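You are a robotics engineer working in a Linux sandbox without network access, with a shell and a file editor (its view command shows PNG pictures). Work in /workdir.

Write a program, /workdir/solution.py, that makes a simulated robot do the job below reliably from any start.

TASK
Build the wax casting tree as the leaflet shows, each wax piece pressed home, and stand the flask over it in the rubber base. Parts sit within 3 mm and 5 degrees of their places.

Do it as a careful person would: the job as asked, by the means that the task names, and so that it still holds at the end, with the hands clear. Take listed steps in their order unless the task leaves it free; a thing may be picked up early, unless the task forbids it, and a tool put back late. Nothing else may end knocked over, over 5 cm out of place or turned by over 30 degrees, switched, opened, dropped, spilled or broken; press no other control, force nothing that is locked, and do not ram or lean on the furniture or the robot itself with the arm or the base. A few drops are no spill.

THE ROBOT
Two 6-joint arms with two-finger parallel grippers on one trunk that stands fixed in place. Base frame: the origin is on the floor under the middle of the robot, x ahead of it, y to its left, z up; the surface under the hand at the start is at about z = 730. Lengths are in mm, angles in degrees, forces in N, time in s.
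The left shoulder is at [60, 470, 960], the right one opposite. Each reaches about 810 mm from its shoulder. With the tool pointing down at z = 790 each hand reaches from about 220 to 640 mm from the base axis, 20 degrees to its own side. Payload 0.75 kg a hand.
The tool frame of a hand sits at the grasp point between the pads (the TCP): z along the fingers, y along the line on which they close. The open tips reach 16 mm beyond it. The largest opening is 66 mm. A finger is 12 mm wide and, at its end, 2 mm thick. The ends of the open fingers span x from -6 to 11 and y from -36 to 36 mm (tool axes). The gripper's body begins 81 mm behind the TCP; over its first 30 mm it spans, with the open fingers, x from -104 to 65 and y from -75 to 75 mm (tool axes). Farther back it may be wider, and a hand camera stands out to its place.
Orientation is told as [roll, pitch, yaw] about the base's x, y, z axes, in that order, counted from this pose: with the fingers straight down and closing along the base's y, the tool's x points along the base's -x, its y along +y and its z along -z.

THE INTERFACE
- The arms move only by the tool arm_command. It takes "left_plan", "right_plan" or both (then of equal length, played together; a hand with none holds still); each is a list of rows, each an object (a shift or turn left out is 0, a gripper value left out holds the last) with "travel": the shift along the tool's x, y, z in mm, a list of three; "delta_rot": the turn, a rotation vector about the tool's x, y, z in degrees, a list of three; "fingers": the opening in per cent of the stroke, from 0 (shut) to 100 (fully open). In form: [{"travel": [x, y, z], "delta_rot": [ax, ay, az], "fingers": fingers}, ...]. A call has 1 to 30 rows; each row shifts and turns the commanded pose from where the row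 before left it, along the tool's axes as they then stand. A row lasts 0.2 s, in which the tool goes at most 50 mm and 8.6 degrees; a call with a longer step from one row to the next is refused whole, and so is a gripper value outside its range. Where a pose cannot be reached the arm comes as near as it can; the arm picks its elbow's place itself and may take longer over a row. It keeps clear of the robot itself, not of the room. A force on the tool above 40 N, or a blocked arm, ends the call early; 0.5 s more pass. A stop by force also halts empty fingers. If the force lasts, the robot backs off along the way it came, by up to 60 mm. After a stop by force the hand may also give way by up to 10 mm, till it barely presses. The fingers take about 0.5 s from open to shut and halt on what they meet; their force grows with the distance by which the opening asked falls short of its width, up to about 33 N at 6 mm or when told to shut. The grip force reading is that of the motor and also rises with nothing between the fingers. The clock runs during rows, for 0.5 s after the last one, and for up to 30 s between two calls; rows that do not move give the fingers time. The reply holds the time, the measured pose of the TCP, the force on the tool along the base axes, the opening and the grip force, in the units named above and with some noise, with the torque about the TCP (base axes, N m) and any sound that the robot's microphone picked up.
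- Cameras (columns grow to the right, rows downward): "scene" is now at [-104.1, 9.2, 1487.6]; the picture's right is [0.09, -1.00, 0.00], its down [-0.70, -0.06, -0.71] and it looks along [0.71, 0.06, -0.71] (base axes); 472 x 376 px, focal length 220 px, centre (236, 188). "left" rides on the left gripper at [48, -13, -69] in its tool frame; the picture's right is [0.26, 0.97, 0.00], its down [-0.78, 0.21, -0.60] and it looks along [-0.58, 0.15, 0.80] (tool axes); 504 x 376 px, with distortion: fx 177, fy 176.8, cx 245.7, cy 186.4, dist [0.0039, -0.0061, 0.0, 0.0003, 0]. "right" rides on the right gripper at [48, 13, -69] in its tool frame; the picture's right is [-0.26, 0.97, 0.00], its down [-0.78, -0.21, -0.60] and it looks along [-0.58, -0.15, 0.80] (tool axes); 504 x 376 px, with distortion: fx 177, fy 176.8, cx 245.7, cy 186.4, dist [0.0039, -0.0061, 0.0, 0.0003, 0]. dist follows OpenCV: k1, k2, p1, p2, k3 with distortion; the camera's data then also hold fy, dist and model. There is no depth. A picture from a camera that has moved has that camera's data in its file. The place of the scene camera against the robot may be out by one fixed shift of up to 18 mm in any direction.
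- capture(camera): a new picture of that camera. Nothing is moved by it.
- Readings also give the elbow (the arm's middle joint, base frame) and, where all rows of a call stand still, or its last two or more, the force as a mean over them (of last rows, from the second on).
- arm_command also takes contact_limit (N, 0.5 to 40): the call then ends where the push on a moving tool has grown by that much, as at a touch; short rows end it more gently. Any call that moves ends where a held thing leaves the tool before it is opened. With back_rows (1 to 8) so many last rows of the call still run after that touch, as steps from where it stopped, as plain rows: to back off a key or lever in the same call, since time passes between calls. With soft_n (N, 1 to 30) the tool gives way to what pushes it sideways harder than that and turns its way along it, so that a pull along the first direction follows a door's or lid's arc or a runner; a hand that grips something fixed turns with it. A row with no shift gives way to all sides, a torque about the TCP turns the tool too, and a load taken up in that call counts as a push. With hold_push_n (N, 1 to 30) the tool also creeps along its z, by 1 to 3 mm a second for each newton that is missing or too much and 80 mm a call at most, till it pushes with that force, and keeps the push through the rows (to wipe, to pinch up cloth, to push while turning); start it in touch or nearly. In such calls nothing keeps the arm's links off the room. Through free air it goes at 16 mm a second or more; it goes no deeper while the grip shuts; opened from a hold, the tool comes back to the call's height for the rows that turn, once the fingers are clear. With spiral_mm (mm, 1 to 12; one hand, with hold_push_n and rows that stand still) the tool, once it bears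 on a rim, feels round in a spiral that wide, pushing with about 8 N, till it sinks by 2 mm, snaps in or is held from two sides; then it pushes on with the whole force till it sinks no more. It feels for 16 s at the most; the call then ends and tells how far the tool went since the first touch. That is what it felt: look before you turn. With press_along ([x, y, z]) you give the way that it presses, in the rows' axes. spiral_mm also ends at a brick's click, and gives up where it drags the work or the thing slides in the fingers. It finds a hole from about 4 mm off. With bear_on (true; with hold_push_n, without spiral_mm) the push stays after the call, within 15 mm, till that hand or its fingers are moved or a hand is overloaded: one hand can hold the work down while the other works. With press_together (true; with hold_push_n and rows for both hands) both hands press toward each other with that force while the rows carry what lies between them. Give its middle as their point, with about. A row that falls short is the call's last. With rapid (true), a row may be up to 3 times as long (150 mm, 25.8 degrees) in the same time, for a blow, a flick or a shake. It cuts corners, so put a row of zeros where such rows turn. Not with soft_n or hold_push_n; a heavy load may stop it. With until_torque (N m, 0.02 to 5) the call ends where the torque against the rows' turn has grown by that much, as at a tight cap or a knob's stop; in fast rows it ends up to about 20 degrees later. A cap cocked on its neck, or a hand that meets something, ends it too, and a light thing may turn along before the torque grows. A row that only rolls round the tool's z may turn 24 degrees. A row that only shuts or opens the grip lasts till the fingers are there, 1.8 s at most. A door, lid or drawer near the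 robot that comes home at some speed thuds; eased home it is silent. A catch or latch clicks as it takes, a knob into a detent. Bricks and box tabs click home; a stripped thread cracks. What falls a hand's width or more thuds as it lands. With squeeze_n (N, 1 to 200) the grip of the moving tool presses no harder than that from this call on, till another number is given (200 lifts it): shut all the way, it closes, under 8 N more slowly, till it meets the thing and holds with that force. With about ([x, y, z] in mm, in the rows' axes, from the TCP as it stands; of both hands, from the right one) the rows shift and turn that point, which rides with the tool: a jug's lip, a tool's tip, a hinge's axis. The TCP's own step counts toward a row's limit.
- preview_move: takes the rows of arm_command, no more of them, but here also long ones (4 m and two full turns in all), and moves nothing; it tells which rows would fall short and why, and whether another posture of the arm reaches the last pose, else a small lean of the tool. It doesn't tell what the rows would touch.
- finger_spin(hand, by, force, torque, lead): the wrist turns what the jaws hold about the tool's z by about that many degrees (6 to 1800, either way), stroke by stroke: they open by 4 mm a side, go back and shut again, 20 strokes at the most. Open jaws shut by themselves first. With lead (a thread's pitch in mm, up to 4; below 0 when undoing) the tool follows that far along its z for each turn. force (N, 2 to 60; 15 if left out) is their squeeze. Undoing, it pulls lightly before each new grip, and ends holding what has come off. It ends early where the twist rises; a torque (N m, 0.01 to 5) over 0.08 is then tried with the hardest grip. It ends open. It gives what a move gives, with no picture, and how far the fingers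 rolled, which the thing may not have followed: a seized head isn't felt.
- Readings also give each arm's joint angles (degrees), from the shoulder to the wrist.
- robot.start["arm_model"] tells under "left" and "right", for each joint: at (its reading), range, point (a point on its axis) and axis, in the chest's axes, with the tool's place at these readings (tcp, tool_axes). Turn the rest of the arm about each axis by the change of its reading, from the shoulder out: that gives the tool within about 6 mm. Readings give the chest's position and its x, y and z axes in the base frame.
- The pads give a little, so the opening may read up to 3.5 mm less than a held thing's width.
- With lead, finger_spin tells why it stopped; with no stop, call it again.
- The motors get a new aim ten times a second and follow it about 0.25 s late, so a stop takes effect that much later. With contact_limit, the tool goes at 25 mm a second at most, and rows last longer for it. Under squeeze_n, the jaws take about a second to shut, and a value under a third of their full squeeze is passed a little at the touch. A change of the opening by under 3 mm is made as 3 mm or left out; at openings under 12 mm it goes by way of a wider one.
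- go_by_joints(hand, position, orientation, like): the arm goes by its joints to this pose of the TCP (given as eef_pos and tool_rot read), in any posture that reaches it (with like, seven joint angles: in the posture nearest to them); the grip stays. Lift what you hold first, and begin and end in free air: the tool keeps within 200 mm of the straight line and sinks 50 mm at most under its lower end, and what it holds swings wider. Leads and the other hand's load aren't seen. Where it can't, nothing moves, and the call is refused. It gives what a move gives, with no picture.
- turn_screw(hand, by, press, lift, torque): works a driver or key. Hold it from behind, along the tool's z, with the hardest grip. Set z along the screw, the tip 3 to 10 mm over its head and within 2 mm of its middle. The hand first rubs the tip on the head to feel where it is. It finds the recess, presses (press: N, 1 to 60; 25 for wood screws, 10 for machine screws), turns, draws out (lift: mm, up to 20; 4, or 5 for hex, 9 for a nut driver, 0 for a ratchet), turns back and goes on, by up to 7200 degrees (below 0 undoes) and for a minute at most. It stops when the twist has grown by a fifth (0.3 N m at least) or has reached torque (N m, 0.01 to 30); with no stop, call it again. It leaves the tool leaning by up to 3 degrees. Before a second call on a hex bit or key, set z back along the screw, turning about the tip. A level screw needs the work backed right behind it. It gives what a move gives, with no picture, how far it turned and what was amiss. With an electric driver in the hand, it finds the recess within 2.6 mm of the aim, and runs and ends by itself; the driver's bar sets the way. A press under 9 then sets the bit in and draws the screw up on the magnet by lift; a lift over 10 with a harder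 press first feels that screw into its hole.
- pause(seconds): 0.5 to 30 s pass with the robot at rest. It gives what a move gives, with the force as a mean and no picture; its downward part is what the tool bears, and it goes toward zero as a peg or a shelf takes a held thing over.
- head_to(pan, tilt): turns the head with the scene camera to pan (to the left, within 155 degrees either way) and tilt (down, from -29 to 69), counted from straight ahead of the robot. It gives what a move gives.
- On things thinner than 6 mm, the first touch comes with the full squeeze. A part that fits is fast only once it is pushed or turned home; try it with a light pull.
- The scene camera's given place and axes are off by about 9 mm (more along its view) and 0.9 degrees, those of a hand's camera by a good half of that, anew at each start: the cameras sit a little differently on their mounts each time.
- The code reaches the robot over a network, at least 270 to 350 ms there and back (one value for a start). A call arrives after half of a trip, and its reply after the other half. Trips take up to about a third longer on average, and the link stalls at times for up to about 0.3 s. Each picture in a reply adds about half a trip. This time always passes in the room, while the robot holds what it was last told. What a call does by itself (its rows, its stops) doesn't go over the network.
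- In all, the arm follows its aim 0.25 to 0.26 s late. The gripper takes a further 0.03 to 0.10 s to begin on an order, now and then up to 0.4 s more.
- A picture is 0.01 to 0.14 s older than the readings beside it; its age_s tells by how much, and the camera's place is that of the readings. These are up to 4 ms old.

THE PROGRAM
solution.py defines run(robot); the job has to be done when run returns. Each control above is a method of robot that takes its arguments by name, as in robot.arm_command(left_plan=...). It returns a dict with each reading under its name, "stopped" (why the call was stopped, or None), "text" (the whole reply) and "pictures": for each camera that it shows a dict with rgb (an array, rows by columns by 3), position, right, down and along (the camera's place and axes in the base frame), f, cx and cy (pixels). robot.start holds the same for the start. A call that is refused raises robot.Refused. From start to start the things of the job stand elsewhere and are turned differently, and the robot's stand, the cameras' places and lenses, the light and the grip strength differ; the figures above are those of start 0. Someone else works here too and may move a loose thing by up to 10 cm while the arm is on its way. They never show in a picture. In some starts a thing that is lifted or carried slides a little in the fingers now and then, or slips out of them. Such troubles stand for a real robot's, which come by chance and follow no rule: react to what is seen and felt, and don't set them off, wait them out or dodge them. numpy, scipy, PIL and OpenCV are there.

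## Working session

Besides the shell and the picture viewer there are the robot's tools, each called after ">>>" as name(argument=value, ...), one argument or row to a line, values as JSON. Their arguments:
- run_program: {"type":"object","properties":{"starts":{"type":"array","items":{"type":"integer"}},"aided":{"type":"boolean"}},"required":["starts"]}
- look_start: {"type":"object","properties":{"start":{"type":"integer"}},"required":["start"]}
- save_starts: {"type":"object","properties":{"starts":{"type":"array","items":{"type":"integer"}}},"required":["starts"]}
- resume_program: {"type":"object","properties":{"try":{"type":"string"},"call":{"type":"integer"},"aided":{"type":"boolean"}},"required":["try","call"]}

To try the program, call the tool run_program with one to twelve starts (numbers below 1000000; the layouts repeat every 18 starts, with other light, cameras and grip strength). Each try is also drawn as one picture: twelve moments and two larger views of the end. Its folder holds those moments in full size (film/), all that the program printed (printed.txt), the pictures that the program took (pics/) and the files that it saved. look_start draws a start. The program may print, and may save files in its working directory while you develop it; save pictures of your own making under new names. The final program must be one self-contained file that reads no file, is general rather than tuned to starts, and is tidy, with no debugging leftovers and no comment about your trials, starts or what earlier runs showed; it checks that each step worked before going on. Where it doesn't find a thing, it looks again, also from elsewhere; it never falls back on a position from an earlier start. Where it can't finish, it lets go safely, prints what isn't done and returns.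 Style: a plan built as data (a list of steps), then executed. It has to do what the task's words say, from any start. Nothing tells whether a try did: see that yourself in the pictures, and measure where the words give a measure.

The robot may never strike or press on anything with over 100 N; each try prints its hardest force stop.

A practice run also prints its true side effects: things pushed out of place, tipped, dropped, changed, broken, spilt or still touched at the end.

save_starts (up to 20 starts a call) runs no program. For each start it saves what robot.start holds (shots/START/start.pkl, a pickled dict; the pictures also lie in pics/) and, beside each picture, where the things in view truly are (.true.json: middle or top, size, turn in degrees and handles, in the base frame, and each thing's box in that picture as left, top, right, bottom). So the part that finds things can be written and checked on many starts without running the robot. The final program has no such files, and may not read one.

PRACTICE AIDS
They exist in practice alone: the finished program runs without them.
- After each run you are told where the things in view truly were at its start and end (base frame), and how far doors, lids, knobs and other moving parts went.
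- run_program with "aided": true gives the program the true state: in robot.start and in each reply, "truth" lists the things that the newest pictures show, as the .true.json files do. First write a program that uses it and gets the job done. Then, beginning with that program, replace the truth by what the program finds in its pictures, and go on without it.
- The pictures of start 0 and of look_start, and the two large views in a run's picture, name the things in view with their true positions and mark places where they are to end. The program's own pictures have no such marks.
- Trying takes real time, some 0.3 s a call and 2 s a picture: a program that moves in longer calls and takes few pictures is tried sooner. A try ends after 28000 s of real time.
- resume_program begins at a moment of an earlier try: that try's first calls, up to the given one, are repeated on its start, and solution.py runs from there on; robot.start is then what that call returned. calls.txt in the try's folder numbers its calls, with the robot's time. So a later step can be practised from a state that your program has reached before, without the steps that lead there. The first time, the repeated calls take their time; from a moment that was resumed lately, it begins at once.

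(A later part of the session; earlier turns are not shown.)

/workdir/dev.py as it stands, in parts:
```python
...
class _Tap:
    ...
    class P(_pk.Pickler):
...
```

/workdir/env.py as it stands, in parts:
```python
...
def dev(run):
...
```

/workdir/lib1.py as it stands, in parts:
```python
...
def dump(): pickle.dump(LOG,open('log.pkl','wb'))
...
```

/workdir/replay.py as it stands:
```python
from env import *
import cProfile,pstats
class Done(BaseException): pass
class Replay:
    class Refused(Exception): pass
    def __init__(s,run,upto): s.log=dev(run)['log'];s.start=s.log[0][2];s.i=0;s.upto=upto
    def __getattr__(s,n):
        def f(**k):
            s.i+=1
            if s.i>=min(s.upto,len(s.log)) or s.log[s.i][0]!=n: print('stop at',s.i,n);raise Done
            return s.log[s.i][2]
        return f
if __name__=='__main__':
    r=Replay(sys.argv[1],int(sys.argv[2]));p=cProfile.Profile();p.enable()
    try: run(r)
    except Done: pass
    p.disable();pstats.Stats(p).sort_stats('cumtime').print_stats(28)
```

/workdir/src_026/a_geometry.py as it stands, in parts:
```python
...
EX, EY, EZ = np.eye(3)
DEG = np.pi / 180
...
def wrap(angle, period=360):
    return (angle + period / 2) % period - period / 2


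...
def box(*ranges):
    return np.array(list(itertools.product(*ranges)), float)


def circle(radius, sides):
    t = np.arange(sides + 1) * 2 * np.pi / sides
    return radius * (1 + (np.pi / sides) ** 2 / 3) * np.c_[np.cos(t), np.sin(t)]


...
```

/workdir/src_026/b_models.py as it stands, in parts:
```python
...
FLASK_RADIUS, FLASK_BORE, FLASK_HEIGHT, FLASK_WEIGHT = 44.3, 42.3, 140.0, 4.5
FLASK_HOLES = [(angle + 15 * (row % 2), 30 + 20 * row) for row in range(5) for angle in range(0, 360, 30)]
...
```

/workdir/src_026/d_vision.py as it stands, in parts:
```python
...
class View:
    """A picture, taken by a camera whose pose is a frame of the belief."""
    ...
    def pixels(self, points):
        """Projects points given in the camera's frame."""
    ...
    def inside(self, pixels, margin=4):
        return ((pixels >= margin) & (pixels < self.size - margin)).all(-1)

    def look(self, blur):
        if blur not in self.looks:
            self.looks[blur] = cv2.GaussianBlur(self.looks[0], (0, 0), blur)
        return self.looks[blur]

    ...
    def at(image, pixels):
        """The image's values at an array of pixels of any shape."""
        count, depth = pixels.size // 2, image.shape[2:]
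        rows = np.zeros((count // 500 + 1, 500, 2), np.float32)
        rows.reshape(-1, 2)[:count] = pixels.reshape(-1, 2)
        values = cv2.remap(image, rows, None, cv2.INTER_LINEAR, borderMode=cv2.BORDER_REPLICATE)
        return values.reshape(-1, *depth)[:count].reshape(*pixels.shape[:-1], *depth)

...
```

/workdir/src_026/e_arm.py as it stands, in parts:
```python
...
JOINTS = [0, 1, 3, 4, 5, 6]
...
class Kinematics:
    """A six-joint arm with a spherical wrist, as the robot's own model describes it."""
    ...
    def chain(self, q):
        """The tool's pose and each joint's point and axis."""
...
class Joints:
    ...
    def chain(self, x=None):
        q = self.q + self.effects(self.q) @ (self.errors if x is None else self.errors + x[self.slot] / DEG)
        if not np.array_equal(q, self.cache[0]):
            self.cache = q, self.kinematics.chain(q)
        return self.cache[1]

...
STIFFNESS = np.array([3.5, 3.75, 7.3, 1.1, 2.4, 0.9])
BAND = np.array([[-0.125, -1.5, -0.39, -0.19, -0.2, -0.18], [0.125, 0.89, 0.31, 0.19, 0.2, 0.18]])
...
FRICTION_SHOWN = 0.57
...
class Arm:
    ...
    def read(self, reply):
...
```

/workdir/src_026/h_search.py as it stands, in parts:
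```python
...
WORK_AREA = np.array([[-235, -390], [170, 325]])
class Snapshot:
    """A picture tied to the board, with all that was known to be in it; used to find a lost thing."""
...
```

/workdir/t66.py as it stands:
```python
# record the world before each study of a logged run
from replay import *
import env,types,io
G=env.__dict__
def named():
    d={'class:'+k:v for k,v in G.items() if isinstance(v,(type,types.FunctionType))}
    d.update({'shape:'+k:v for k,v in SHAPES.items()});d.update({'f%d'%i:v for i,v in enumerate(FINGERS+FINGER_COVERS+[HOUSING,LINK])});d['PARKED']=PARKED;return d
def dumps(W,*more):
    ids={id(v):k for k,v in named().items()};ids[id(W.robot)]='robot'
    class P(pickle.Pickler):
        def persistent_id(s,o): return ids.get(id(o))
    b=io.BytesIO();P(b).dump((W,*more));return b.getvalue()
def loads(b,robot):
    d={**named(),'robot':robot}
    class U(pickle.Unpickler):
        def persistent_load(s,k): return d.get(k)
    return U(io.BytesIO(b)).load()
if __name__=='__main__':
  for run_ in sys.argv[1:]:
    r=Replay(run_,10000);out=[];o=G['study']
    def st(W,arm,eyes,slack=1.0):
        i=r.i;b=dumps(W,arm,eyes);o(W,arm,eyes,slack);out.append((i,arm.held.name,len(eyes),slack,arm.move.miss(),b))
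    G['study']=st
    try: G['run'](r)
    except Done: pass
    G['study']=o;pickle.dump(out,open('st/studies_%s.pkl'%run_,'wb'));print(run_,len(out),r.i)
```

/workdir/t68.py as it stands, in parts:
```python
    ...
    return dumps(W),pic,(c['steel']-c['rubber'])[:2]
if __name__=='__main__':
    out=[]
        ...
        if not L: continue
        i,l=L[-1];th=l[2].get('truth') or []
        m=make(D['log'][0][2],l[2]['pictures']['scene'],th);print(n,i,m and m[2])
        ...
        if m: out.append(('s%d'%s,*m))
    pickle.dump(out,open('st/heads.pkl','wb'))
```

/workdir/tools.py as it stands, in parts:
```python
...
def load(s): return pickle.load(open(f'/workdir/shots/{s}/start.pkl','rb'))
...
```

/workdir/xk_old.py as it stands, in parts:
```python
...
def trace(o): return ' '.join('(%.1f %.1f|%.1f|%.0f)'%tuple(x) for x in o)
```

```bash
cd /workdir; sed -i "s/th=l\[2\].get('truth') or \[\]/th=truth(int(n.split('start')[1])%18)/" t68.py; export OMP_NUM_THREADS=1 OPENBLAS_NUM_THREADS=1; python3 t68.py 2>&1 | tr '\n' ';'; cat > t69.py <<'E'
from t66 import *
def cues(shot,places):
    view=shot.view;look=view.look(0);light=look[...,2].copy()
    holes=np.array([h for h in FLASK_HOLES if abs(wrap(h[0]))<40],float);facing=np.arctan2(*(shot.eye-places).T[1::-1])/DEG;sc=[];sa=[]
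    for yaw in np.arange(-15,15,5):
        angles=(facing[:,None]+yaw+holes[:,0]+np.reshape([0,-15,15],(3,1,1)))*DEG
        wall=np.stack([np.cos(angles),np.sin(angles),0*angles],-1)*FLASK_RADIUS+holes[:,1:]*EZ
        px=shot.pixels(places[:,None]+wall);h,l,r=view.at(light,px);d=np.minimum(l,r)-h-np.abs(l-r)/2
        sc.append((np.clip(d,-0.03,0.08)*view.inside(px).all(0)).mean(1))
    def ring(r,z,img=light): return view.at(img,shot.pixels(places[:,None]+np.c_[circle(r,12)[1:],np.full(12,z)]))
    rim=np.clip(ring(52,140)-ring(34,140),-0.05,0.12).mean(1)
    grey=(look[...,0]+look[...,1]).copy()
    a=(facing[:,None]+np.repeat([-45,-15,15,45],3))*DEG;w=np.stack([44*np.cos(a),44*np.sin(a),np.tile([20,60,100],4)+0*a],-1)
    g=np.clip(shot.tint[:2].sum()-view.at(grey,shot.pixels(places[:,None]+w)),0,0.2).mean(1)
    return np.max(sc,0),rim,g
if __name__=='__main__':
    H=pickle.load(open('st/heads.pkl','rb'));out=[]
    for n,b,pic,true in H:
        W=loads(b,None)[0];shot=Snapshot(W,View(pic,W.head),None)
        places=box(*[np.arange(lo,hi,3.0) for lo,hi in WORK_AREA.T],[0]);c=np.array(cues(shot,places));d=np.linalg.norm(places[:,:2]-true,axis=1)
        out.append((n,c,d));print(n,' '.join('%.3f/%.3f'%(x[d<18].max(),x[d>30].max()) for x in [*c,c[0]+0.3*c[1],c[0]+0.3*c[1]+0.15*c[2]]))
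    pickle.dump(out,open('st/cues.pkl','wb'))
E
python3 t69.py
```

```text
022_start1 3 [  42. -158.];022_start10 3 [  30. -285.];022_start17 3 [  13. -303.];022_start3 3 [  74. -167.];022_start4 3 [-174.    9.];023_start12 Ran out of input;024_start1 14 [  42. -158.];024_start11 14 [-158.   19.];024_start12 14 [  -6. -177.];024_start26 14 [   9. -221.];024_start32 14 [  69. -280.];024_start7 14 [  -3. -260.];025_start1 14 [  42. -158.];025_start12 14 [  -6. -177.];025_start26 14 [   9. -221.];025_start32 14 [  69. -280.];026_start22 14 [-174.    9.];026_start24 14 [  39. -280.];026_start29 14 [-158.   19.];026_start38 14 [  -4. -199.];0 [  18. -157.];1 [  42. -158.];2 [  -4. -199.];3 [  74. -167.];4 [-174.    9.];5 [  11. -299.];6 [  39. -280.];7 [  -3. -260.];8 [   9. -221.];9 [  -5. -239.];10 [  30. -285.];11 [-158.   19.];12 [  -6. -177.];13 [  31. -133.];14 [  69. -280.];15 [-133.  -20.];16 [ -11. -285.];17 [  13. -303.];022_start1 0.062/0.039 0.100/0.120 0.121/0.200 0.083/0.054 0.100/0.065
022_start10 0.048/0.029 0.119/0.120 0.051/0.196 0.082/0.041 0.087/0.045
022_start17 0.047/0.033 0.117/0.120 0.031/0.196 0.078/0.032 0.081/0.043
022_start3 0.027/0.020 0.114/0.120 0.029/0.200 0.056/0.029 0.059/0.038
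022_start4 0.037/0.022 0.086/0.113 0.118/0.187 0.058/0.042 0.074/0.047
024_start1 0.063/0.036 0.112/0.120 0.111/0.200 0.087/0.050 0.102/0.061
024_start11 0.045/0.026 0.079/0.105 0.083/0.174 0.068/0.043 0.078/0.058
024_start12 0.043/0.021 0.120/0.120 0.115/0.195 0.079/0.035 0.094/0.047
024_start26 0.034/0.027 0.120/0.120 0.024/0.188 0.070/0.036 0.071/0.038
024_start32 0.063/0.043 0.119/0.120 0.024/0.200 0.095/0.051 0.098/0.057
024_start7 0.042/0.029 0.119/0.120 0.023/0.192 0.077/0.042 0.078/0.050
025_start1 0.060/0.033 0.100/0.120 0.112/0.200 0.083/0.043 0.098/0.063
025_start12 0.046/0.025 0.120/0.120 0.114/0.193 0.082/0.037 0.096/0.053
025_start26 0.040/0.026 0.120/0.120 0.020/0.185 0.074/0.035 0.075/0.039
025_start32 0.068/0.043 0.120/0.120 0.024/0.200 0.100/0.055 0.102/0.060
026_start22 0.034/0.038 0.086/0.116 0.134/0.191 0.057/0.041 0.074/0.050
026_start24 0.046/0.026 0.120/0.120 0.085/0.195 0.082/0.034 0.093/0.048
026_start29 0.064/0.043 0.080/0.105 0.143/0.193 0.087/0.054 0.107/0.079
026_start38 0.024/0.013 0.105/0.120 0.135/0.200 0.054/0.029 0.070/0.050
s0 0.009/0.018 0.034/0.095 0.186/0.200 0.008/0.032 0.033/0.050
s1 0.062/0.040 0.082/0.120 0.116/0.200 0.080/0.050 0.095/0.057
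s2 0.051/0.025 0.102/0.120 0.158/0.200 0.079/0.030 0.098/0.056
s3 0.027/0.020 0.098/0.120 0.035/0.200 0.048/0.030 0.051/0.044
s4 0.038/0.020 0.088/0.113 0.092/0.192 0.061/0.043 0.073/0.048
s5 0.059/0.033 0.114/0.120 0.018/0.199 0.086/0.043 0.088/0.045
s6 0.010/0.018 0.073/0.120 0.145/0.200 0.021/0.031 0.036/0.056
s7 0.037/0.020 0.085/0.120 0.028/0.200 0.056/0.039 0.057/0.045
s8 0.062/0.032 0.120/0.120 0.014/0.197 0.098/0.037 0.099/0.051
s9 0.067/0.033 0.120/0.120 0.079/0.200 0.103/0.036 0.113/0.052
s10 0.046/0.024 0.120/0.120 0.054/0.198 0.081/0.040 0.088/0.046
s11 0.059/0.018 0.077/0.105 0.084/0.193 0.083/0.043 0.093/0.054
s12 0.050/0.026 0.113/0.120 0.108/0.200 0.083/0.034 0.097/0.049
s13 0.064/0.033 0.111/0.120 0.080/0.200 0.095/0.046 0.100/0.059
s14 0.066/0.039 0.119/0.120 0.115/0.200 0.101/0.051 0.114/0.067
s15 0.048/0.031 0.095/0.105 0.089/0.200 0.072/0.031 0.082/0.049
s16 0.055/0.030 0.117/0.120 0.022/0.200 0.087/0.042 0.090/0.049
s17 0.047/0.042 0.118/0.120 0.031/0.200 0.082/0.040 0.086/0.048
```

```bash
cd /workdir; cat > t70.py <<'E'
from replay import *
import env,re
for run_ in ('026_start22','026_start29','026_start38','026_start24'):
    D=dev(run_);S=D['log'][0][2];tr=open('runs/%s/trace.txt'%run_).read().split('\n');spans=[];a=None
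    for l in tr:
        if 'PICK' in l: a=(int(l[1:].split()[0]),l.split()[3])
        if 'shut:' in l and a: spans.append((a[0],int(l[1:].split()[0])-1,a[1]));a=None
    out=[]
    for a,b,h in spans:
        K=Kinematics(S['arm_model'][h],np.array(S['chest position']))
        for i in range(a+1,b+1):
            n,k,r=D['log'][i]
            if h+'_plan' not in k: continue
            q=np.array(r[h+'_joint angles'])[JOINTS];T,P,A=K.chain(q);F=np.array(r.get(h+'_mean force',r[h+'_force']))
            lag=-(np.cross(A,P[4]-P)@F/1000+A@r[h+'_torque'])/STIFFNESS/FRICTION_SHOWN;out.append([i,F[2],*(lag-np.clip(lag,*BAND))])
    out=np.array(out);print(run_,len(out))
    for o in out[np.argsort(-out[:,1])][:(16 if run_[-2:]=='29' else 4)]: print('   ',o)
    print('  max excess',np.percentile(np.abs(out[:,2:]),[90,100],axis=0))
E
python3 t70.py
```

```text
026_start22 76
    [307.     3.74   0.     0.     0.     0.     0.     0.  ]
    [428.     3.42   0.     0.     0.     0.    -0.05   0.  ]
    [308.    3.3   0.    0.    0.    0.    0.1   0. ]
    [206.     3.29   0.     0.     0.     0.    -0.11   0.  ]
  max excess [[0.04 0.   0.   0.   0.09 0.  ]
 [0.13 0.38 0.04 0.06 0.11 0.06]]
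026_start29 110
    [279.    30.59  -0.82   4.15  -0.08   0.    -0.01   0.  ]
    [234.    30.54   0.75   3.4   -0.3    0.     0.     0.  ]
    [236.    30.45   0.64   3.37  -0.33   0.     0.     0.  ]
    [257.    29.34   0.79   3.4   -0.33   0.11   0.     0.  ]
    [259.    28.53   0.77   3.28  -0.27   0.     0.     0.  ]
    [238.    27.75   0.11   2.97  -0.11   0.09   0.1    0.  ]
    [261.    27.28   0.42   2.96  -0.2    0.12   0.11  -0.07]
    [277.    20.66  -0.09   2.56   0.     0.     0.     0.  ]
    [235.    20.36   0.32   1.64  -0.46   0.     0.1   -0.33]
    [232.    19.01   0.5    1.86   0.     0.07  -0.08   0.  ]
    [239.    17.32  -0.19   1.67   0.     0.     0.     0.  ]
    [255.    17.23   0.6    1.73   0.     0.    -0.1    0.  ]
    [237.    17.18   0.11   1.31  -0.21   0.     0.06  -0.22]
    [262.    16.86  -0.07   1.68   0.     0.     0.     0.  ]
    [260.    16.04   0.     1.25  -0.17   0.     0.08  -0.22]
    [280.    14.89  -0.01   1.32  -0.07   0.     0.12   0.  ]
  max excess [[0.21 1.67 0.04 0.   0.06 0.  ]
 [0.82 4.15 0.46 0.12 0.12 0.33]]
026_start38 56
    [351.     3.45  -0.02   0.     0.     0.     0.     0.  ]
    [292.     2.72  -0.03   0.     0.     0.     0.     0.  ]
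    [438.     2.46   0.     0.     0.     0.     0.     0.  ]
    [291.     1.83  -0.05   0.     0.     0.     0.     0.  ]
  max excess [[0.03 0.   0.   0.   0.02 0.  ]
 [0.13 0.   0.08 0.01 0.05 0.05]]
026_start24 27
    [142.     2.78   0.     0.     0.     0.01   0.     0.  ]
    [35.    1.83 -0.    0.    0.    0.   -0.01  0.  ]
    [28.    1.39  0.02  0.    0.    0.    0.02  0.  ]
    [138.     0.94   0.     0.    -0.03   0.     0.01   0.  ]
  max excess [[0.01 0.   0.05 0.01 0.02 0.  ]
 [0.03 0.   0.07 0.01 0.05 0.  ]]
```

```bash
cd /workdir && wc -l src/* && cat src/a_geometry.py src/b_models.py src/c_belief.py
```

```text
  213 src/a_geometry.py
   88 src/b_models.py
   93 src/c_belief.py
  230 src/d_vision.py
  342 src/e_arm.py
   55 src/f_world.py
  150 src/g_motion.py
  233 src/h_search.py
  219 src/i_grasp.py
  254 src/j_handle.py
   87 src/k_job.py
 1964 total
"""Builds the wax casting tree and stands the flask over it.

Every thing is a solid model whose outline is fitted to the camera pictures. One Kalman filter
holds the places of the things together with the errors of the arms and of the cameras.
Lengths are in mm and joint angles in degrees.
"""
import contextlib
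import functools
import itertools

import cv2
import numpy as np
from scipy.linalg import block_diag
from scipy.spatial import ConvexHull
from scipy.spatial.distance import cdist
from scipy.spatial.transform import Rotation

# ------------------------------------------------------------------------------------ geometry

EX, EY, EZ = np.eye(3)
DEG = np.pi / 180


class Trouble(Exception):
    """A step could not be done."""


def unit(v):
    return v / np.maximum(np.linalg.norm(v, axis=-1, keepdims=True), 1e-12)


def skew(v):
    return np.array([[0, -v[2], v[1]], [v[2], 0, -v[0]], [-v[1], v[0], 0]])


def turn(vector):
    """The rotation matrix of a rotation vector in radians."""
    angle = max(np.linalg.norm(vector), 1e-12)
    K = skew(np.asarray(vector) / angle)
    return np.eye(3) + np.sin(angle) * K + (1 - np.cos(angle)) * K @ K


def pose(R=np.eye(3), p=(0, 0, 0)):
    T = np.eye(4)
    T[:3, :3], T[:3, 3] = R, p
    return T


def shift(x=0, y=0, z=0):
    return pose(p=(x, y, z))


def spin(degrees, axis=EZ):
    return pose(turn(axis * degrees * DEG))


def inverse(T):
    return pose(T[:3, :3].T, -T[:3, :3].T @ T[:3, 3])


def carry(T, points):
    return np.asarray(points) @ T[:3, :3].T + T[:3, 3]


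def twist(x):
    return pose(turn(x[3:]), x[:3])


def untwist(T):
    return np.r_[T[:3, 3], Rotation.from_matrix(T[:3, :3]).as_rotvec()]


def adjoint(T):
    R = T[:3, :3]
    return np.block([[R, skew(T[:3, 3]) @ R], [np.zeros((3, 3)), R]])


def between(A, B, share):
    return A @ twist(share * untwist(inverse(A) @ B))


def heading(T):
    return np.arctan2(T[1, 0], T[0, 0]) / DEG


def angle_between(a, b):
    return np.arccos(np.clip(unit(a) @ unit(b), -1, 1)) / DEG


def wrap(angle, period=360):
    return (angle + period / 2) % period - period / 2


def spread(mm, degrees):
    """Six standard deviations of a pose; each argument is one number or three."""
    return np.r_[np.ones(3) * mm, np.ones(3) * degrees * DEG]


def distinct(rows, cell):
    """One of the rows for each cell of a grid."""
    return rows[np.unique(np.round(rows / cell) + 0.0, axis=0, return_index=True)[1]]


def box(*ranges):
    return np.array(list(itertools.product(*ranges)), float)


def circle(radius, sides):
    t = np.arange(sides + 1) * 2 * np.pi / sides
    return radius * (1 + (np.pi / sides) ** 2 / 3) * np.c_[np.cos(t), np.sin(t)]


def rod(a, b, radius, end_radius=None, sides=16):
    a, b = np.array(a, float), np.array(b, float)
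    along = unit(b - a)
    across = unit(np.cross(along, EY if abs(along[1]) < 0.9 else EX))
    rim = circle(1, sides)[1:] @ [across, np.cross(along, across)]
    return np.vstack([a + radius * rim, b + (end_radius or radius) * rim])


def post(x, y, low, high, radius, end_radius=None, sides=16):
    return rod([x, y, low], [x, y, high], radius, end_radius, sides)


def lathe(section, sides):
    """The convex pieces of a ring whose section is given as (radius, z) corners."""
    rims = np.array([np.c_[circle(r, sides), np.full(sides + 1, z)] for r, z in section])
    return [rims[:, i:i + 2].reshape(-1, 3) for i in range(sides)]


def tube(inner, outer, low, high, sides=36):
    return lathe(list(itertools.product((inner, outer), (low, high))), sides)


def loft(sections):
    return [np.vstack(pair) for pair in zip(sections, sections[1:])]


class Shape:
    """A solid made of convex parts, given as (material, list of corner arrays) pairs."""

    def __init__(self, *groups):
        self.parts = [corners for _, parts in groups for corners in parts]
        self.material = np.array([material for material, parts in groups for _ in parts])
        self.faces, balls, edges = [], [], []
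        for number, corners in enumerate(self.parts):
            hull = ConvexHull(corners)
            normals = hull.equations[:, :3]
            self.faces.append(distinct(hull.equations, 1e-4))
            middle = (corners.min(0) + corners.max(0)) / 2
            balls.append([*middle, np.linalg.norm(corners - middle, axis=1).max()])
            edges += [[*corners[face[i - 1]], *corners[face[i - 2]], *normals[f], *normals[other], number]
                      for f, face in enumerate(hull.simplices) for i, other in enumerate(hull.neighbors[f])
                      if other > f and normals[f] @ normals[other] < 0.99999]
        most = max(map(len, self.faces))
        self.planes = np.array([np.vstack([p, np.tile(p[0], (most - len(p), 1))]) for p in self.faces])
        self.balls, self.edges = np.array(balls), np.array(edges)
        self.corners = np.vstack(self.parts)
        self.middle, self.half = (self.corners.min(0) + self.corners.max(0)) / 2, np.ptp(self.corners, axis=0) / 2
        self.radius = np.linalg.norm(self.corners - self.middle, axis=1).max()
        self.probes = distinct(self.corners, 2 + self.radius / 12)

    def cast(self, eye, rays):
        """Distance, material and surface normal where each ray first meets the solid."""
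        offset = self.balls[:, :3] - eye
        tangent = (offset ** 2).sum(1) - self.balls[:, 3] ** 2
        near = offset @ rays.T > np.where(tangent > 0, np.sqrt(np.abs(tangent)), -np.inf)[:, None]
        nearness, material, normal = np.full(len(rays), 1e-9), np.full(len(rays), ROOM), np.zeros_like(rays)
        for part in np.flatnonzero(near.any(1)):
            ray, normals = np.flatnonzero(near[part]), self.faces[part][:, :3]
            height = normals @ eye + self.faces[part][:, 3] + 1e-9
            crossing = (normals / -height[:, None]) @ rays[ray].T
            entries = crossing[height > 0]
            entry = entries.min(0) if len(entries) else 0
            hit = entry > np.maximum(crossing[height < 0].max(0), nearness[ray])
            if hit.any():
                nearness[ray[hit]], material[ray[hit]] = entry[hit], self.material[part]
                normal[ray[hit]] = normals[height > 0][entries[:, hit].argmin(0)]
        return 1 / nearness, material, normal

    def outline(self, eye, step):
        """Points on the outline and the creases, a given angle apart, with their outward normals."""
        a, b, first, second = np.split(self.edges[:, :12], 4, axis=1)
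        front, other = ((eye - a) * first).sum(1) > 0, ((eye - a) * second).sum(1) > 0
        keep = (front != other) | (front & ((first * second).sum(1) < 0.5))
        a, b, outward, part = a[keep], b[keep], (first + second)[keep], self.edges[keep, 12].astype(int)
        length = np.linalg.norm(unit(a - eye) - unit(b - eye), axis=1) / step
        ends = np.r_[0, np.cumsum(length)]
        at = np.arange(0.5, ends[-1])
        i = np.searchsorted(ends, at) - 1
        points = a[i] + ((at - ends[i]) / length[i])[:, None] * (b - a)[i]
        normals = unit(np.cross((b - a)[i], points - eye))
        normals *= np.sign((normals * outward[i]).sum(1) + 1e-9)[:, None]
        return points, normals, self.material[part[i]]

    def filling(self, step):
        """A grid of points that fills the solid."""
        grid = self.middle + box(*[np.arange(step / 2 - half, half, step) for half in self.half])
        return grid[np.any([(grid @ p[:, :3].T + p[:, 3]).max(1) < 0 for p in self.planes], axis=0)]

    def clearance(self, points, radii, within):
        """A lower bound of the distance between the solid and a set of balls."""
        near = (np.abs(points - self.middle) - self.half).max(1) - radii < within
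        if not near.any():
            return within
        points, radii = points[near], radii[near]
        rough = np.linalg.norm(points[:, None] - self.balls[:, :3], axis=2) - self.balls[:, 3]
        i, part = np.nonzero(rough - radii[:, None] < within)
        planes = self.planes[part]
        distance = (np.einsum("nfj,nj->nf", planes[..., :3], points[i]) + planes[..., 3]).max(1)
        return (np.maximum(distance, rough[i, part]) - radii[i]).min(initial=within)


# -------------------------------------------------------------------------------------- models

ROOM, TABLE, BOARD, WOOD, YELLOW, RED, GREEN, RUBBER, STEEL, SHADE, HOLE, FINGER, ROBOT = range(13)
# How each material looks beside the board: log(R/G), log(G/B) and a share of log brightness.
LOOKS = np.array([[-0.15, -0.15, 0.2], [-0.05, 0.1, 0.25], [0, 0, 0], [0.15, 0.2, 0.1], [0.05, 0.7, 0.15],
                  [0.9, -0.15, -0.1], [-0.9, 0.25, 0.05], [-0.25, -0.25, -0.35], [-0.08, -0.08, -0.15],
                  [-0.08, -0.08, -0.45], [0, 0, -0.7], [-0.25, -0.25, -0.35], [-0.25, -0.25, -0.35]])

PEG = 9.0
BOSS_TOP, BASE_FLOOR, BASE_RIM, RACK_TOP = 22.0, 8.0, 20.0, 14.0
RED_TOP, RED_CUP_TOP, GREEN_TOP, GREEN_CUP_TOP = 45.5, 29.2, 53.5, 40.5
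RED_CUPS = [(27, 0), (0, 27), (-27, 0), (0, -27)]
GREEN_CUPS = [(17.7, 17.7), (-17.7, 17.7), (-17.7, -17.7), (17.7, -17.7)]
RACKS = {"ring": [(-110, y) for y in (290, 240, 190, 140)],
         "leaf": [(-20, y) for y in (290, 240, 190, 140)],
         "fan": [(70, 190)]}
LOOSE = ("red", "green", "flask")
PUCKS = [(-105, -135), (-105, -225)]
FLASK_RADIUS, FLASK_BORE, FLASK_HEIGHT, FLASK_WEIGHT = 44.3, 42.3, 140.0, 4.5
FLASK_HOLES = [(angle + 15 * (row % 2), 30 + 20 * row) for row in range(5) for angle in range(0, 360, 30)]


def round_hole(x, y, z):
    return post(x, y, z - 0.1, z + 0.05, 2.2, sides=12)


def square_hole(x, y, z):
    return box((x - 3.1, x + 3.1), (y - 3.1, y + 3.1), (z - 0.1, z + 0.05))


def tier(colour, trunk, hole, cups, cup_top):
    low = cup_top - 12.5
    return Shape((colour, [box((-2.7, 2.7), (-2.7, 2.7), (0, PEG)), *trunk]),
                 (colour, [post(x, y, low, cup_top, 5.1) for x, y in cups]),
                 (colour, [rod([0, 0, low - 4.7], [x, y, low + 0.5], 2.3, sides=8) for x, y in cups]),
                 (HOLE, [hole] + [round_hole(x, y, cup_top) for x, y in cups]))


def flat_piece(sections):
    stem = [post(0, 0, 0.1, PEG, 1.85, 2, sides=12), post(0, 0, PEG, 14, 3.55, 1.95, sides=12)]
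    return Shape((YELLOW, stem + loft(sections)))


def blade(taper, widths):
    """A leaf-like piece with a lens-shaped section, from its half widths at several heights."""
    lens = np.sign(circle(1, 12)[1:]) * np.abs(circle(1, 12)[1:]) ** 0.8
    return flat_piece([np.c_[lens * [2 + taper * (width - 7), width], np.full(12, z)] for z, width in widths])


def band():
    section = [(side * share, radius) for side in (-1, 1) for share, radius in ((0.7, 9.3), (1, 10.1), (0.65, 10.9))]
    return flat_piece([np.array([[x * (3.07 + 0.66 * z), radius * y, 24.9 + radius * z] for x, radius in section])
                       for y, z in circle(1, 20)])


def finger(side, grow=0.0):
    """One finger in the tool's frame, with the jaws shut."""
    sections = [(16 + grow, -1.2, 7.9, 1.1), (-20, -13.6, 15.4, 17.1), (-38, -19.6, 19.2, 24.4),
                (-48, -23, 28.1, 25.4), (-54, -25, 27.8, 26), (-60, -23.5, 23.2, 27.9), (-81, -17, 17, 26)]
    parts = loft([box((far - grow, near + grow), side * np.array([1.55 - 0.09 * z - grow, back + grow]), (z,))
                  for z, far, near, back in sections])
    return Shape((ROBOT if grow else FINGER, parts[:2]), (ROBOT, parts[2:]))


SHAPES = {
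    "board": Shape((BOARD, [box((-180, 140), (-330, 330), (-9, 0))]),
                   (WOOD, [box((x - 11, x + 11), (120, 310), (0, RACK_TOP)) for (x, _), *_ in RACKS.values()]),
                   (WOOD, tube(52.6, 59.9, 0, 6) + [post(x, y, 0, RACK_TOP, 14) for x, y in PUCKS]),
                   (HOLE, [round_hole(x, y, RACK_TOP) for holes in RACKS.values() for x, y in holes]),
                   (HOLE, [square_hole(x, y, RACK_TOP) for x, y in PUCKS])),
    "base": Shape((RUBBER, tube(45, 52, 0, BASE_RIM) + [post(0, 0, 0, BASE_FLOOR, 48), post(0, 0, 0, BOSS_TOP, 12)]),
                  (HOLE, [square_hole(0, 0, BOSS_TOP)])),
    "red": tier(RED, [post(0, 0, PEG, RED_TOP, 5.9), post(0, 0, 34, RED_TOP, 6.8)],
                square_hole(0, 0, RED_TOP), RED_CUPS, RED_CUP_TOP),
    "green": tier(GREEN, [post(0, 0, PEG, GREEN_TOP, 5.9)], round_hole(0, 0, GREEN_TOP), GREEN_CUPS, GREEN_CUP_TOP),
    "ring": band(),
    "leaf": blade(0.09, [(13, 0.9), (16, 3.2), (20, 6.5), (25, 8.2), (30, 7.9), (35, 6.2), (39, 3.9), (43.4, 0.4)]),
    "fan": blade(0, [(13, 1.45), (18, 2.45), (24, 4.45), (30, 7.5), (35, 10.5), (38, 9.8), (40.9, 2.2)]),
    "flask": Shape((STEEL, tube(FLASK_BORE, FLASK_RADIUS, 0, FLASK_HEIGHT)),
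                   (SHADE, tube(FLASK_BORE - 0.1, FLASK_BORE + 0.1, 0, FLASK_HEIGHT - 0.1)),
                   (HOLE, [carry(spin(angle), rod([FLASK_RADIUS, 0, z], [FLASK_RADIUS + 0.15, 0, z], 4.7, sides=10))
                           for angle, z in FLASK_HOLES])),
    "table": Shape((TABLE, [box((-215, 330), (-370, 900), (-40, -9))])),
    "leaflet": Shape((ROOM, [np.vstack([box((150, 230), (-330, 330), (-9,)), box((200, 230), (-330, 330), (265,))])])),
    "platform": Shape((ROBOT, [box((-300, 203), (-630, 630), (755, 835)), box((-300, -60), (-90, 90), (835, 1550))])),
}


# -------------------------------------------------------------------------------------- belief

class Belief:
    """The covariance of all that is uncertain. Each node owns some entries of the error state."""

    def __init__(self):
        self.nodes, self.P = [], np.zeros((0, 0))

    def add(self, node, sigma):
        self.nodes.append(node)
        self.P = block_diag(self.P, np.diag(sigma ** 2))
        return slice(len(self.P) - len(sigma), len(self.P))

    def root(self):
        values, vectors = np.linalg.eigh(self.P)
        return vectors * np.sqrt(np.maximum(values, 0))

    def correct(self, x, P):
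        for node in self.nodes:
            node.absorb(x[node.slot])
        self.P = (P + P.T) / 2

    def measure(self, H, error, sigma):
        gain = self.P @ H.T @ np.linalg.inv(H @ self.P @ H.T + np.diag(sigma ** 2))
        self.correct(gain @ error, self.P - gain @ H @ self.P)


class Frame:
    """A pose on a parent frame; with sigma it is uncertain and part of the belief."""

    def __init__(self, belief, parent, T, sigma=None):
        self.belief, self.parent, self.T = belief, parent, T
        self.slot = None if sigma is None else belief.add(self, sigma)

    def absorb(self, x):
        self.T = self.T @ twist(x)

    def world(self, x=None):
        T = self.T if x is None or self.slot is None else self.T @ twist(x[self.slot])
        return self.parent.world(x) @ T if self.parent else T

    @property
    def position(self):
        return self.world()[:3, 3]

    def jacobian(self):
        """The twist of this frame, in the world's axes, for each entry of the error state."""
        J = self.parent.jacobian() if self.parent else np.zeros((6, len(self.belief.P)))
        if self.slot is not None:
            J[:, self.slot] += adjoint(self.world())
        return J

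    def doubt(self, other):
        """The standard deviations of this frame's pose against another frame."""
        J = adjoint(inverse(self.world())) @ (self.jacobian() - other.jacobian())
        return np.sqrt(np.diag(J @ self.belief.P @ J.T))

    def loosen(self, sigma, at=np.eye(4)):
        """Allows for an unknown movement, told in the axes of the local pose `at`."""
        A = adjoint(at) * sigma
        self.belief.P[self.slot, self.slot] += A @ A.T

    def reset(self, parent, T, sigma, at=np.eye(4)):
        self.parent, self.T = parent, T
        self.belief.P[self.slot, :] = self.belief.P[:, self.slot] = 0
        self.loosen(sigma, at)

    def attach(self, parent):
        """Hands the frame over to another parent without moving it."""
        T, F = self.world(), np.eye(len(self.belief.P))
        F[self.slot] = adjoint(inverse(T)) @ (self.jacobian() - parent.jacobian())
        self.belief.P = F @ self.belief.P @ F.T
        self.parent, self.T = parent, inverse(parent.world()) @ T

    def pin(self, T, sigma, at=np.eye(4)):
        """Takes the pose on the parent to be T, as firmly as sigma says in the axes of `at`."""
        H = np.zeros((6, len(self.belief.P)))
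        H[:, self.slot] = adjoint(inverse(at))
        self.belief.measure(H, untwist(inverse(self.T @ at) @ T @ at), sigma)


class Body(Frame):
    def __init__(self, belief, name, shape, parent, T, sigma=None):
        super().__init__(belief, parent, T, sigma)
        self.name, self.shape = name, shape
        self.support = self.samples = self.misses = 0
        self.placed = False

    @property
    def middle(self):
        return carry(self.world(), self.shape.middle)
```

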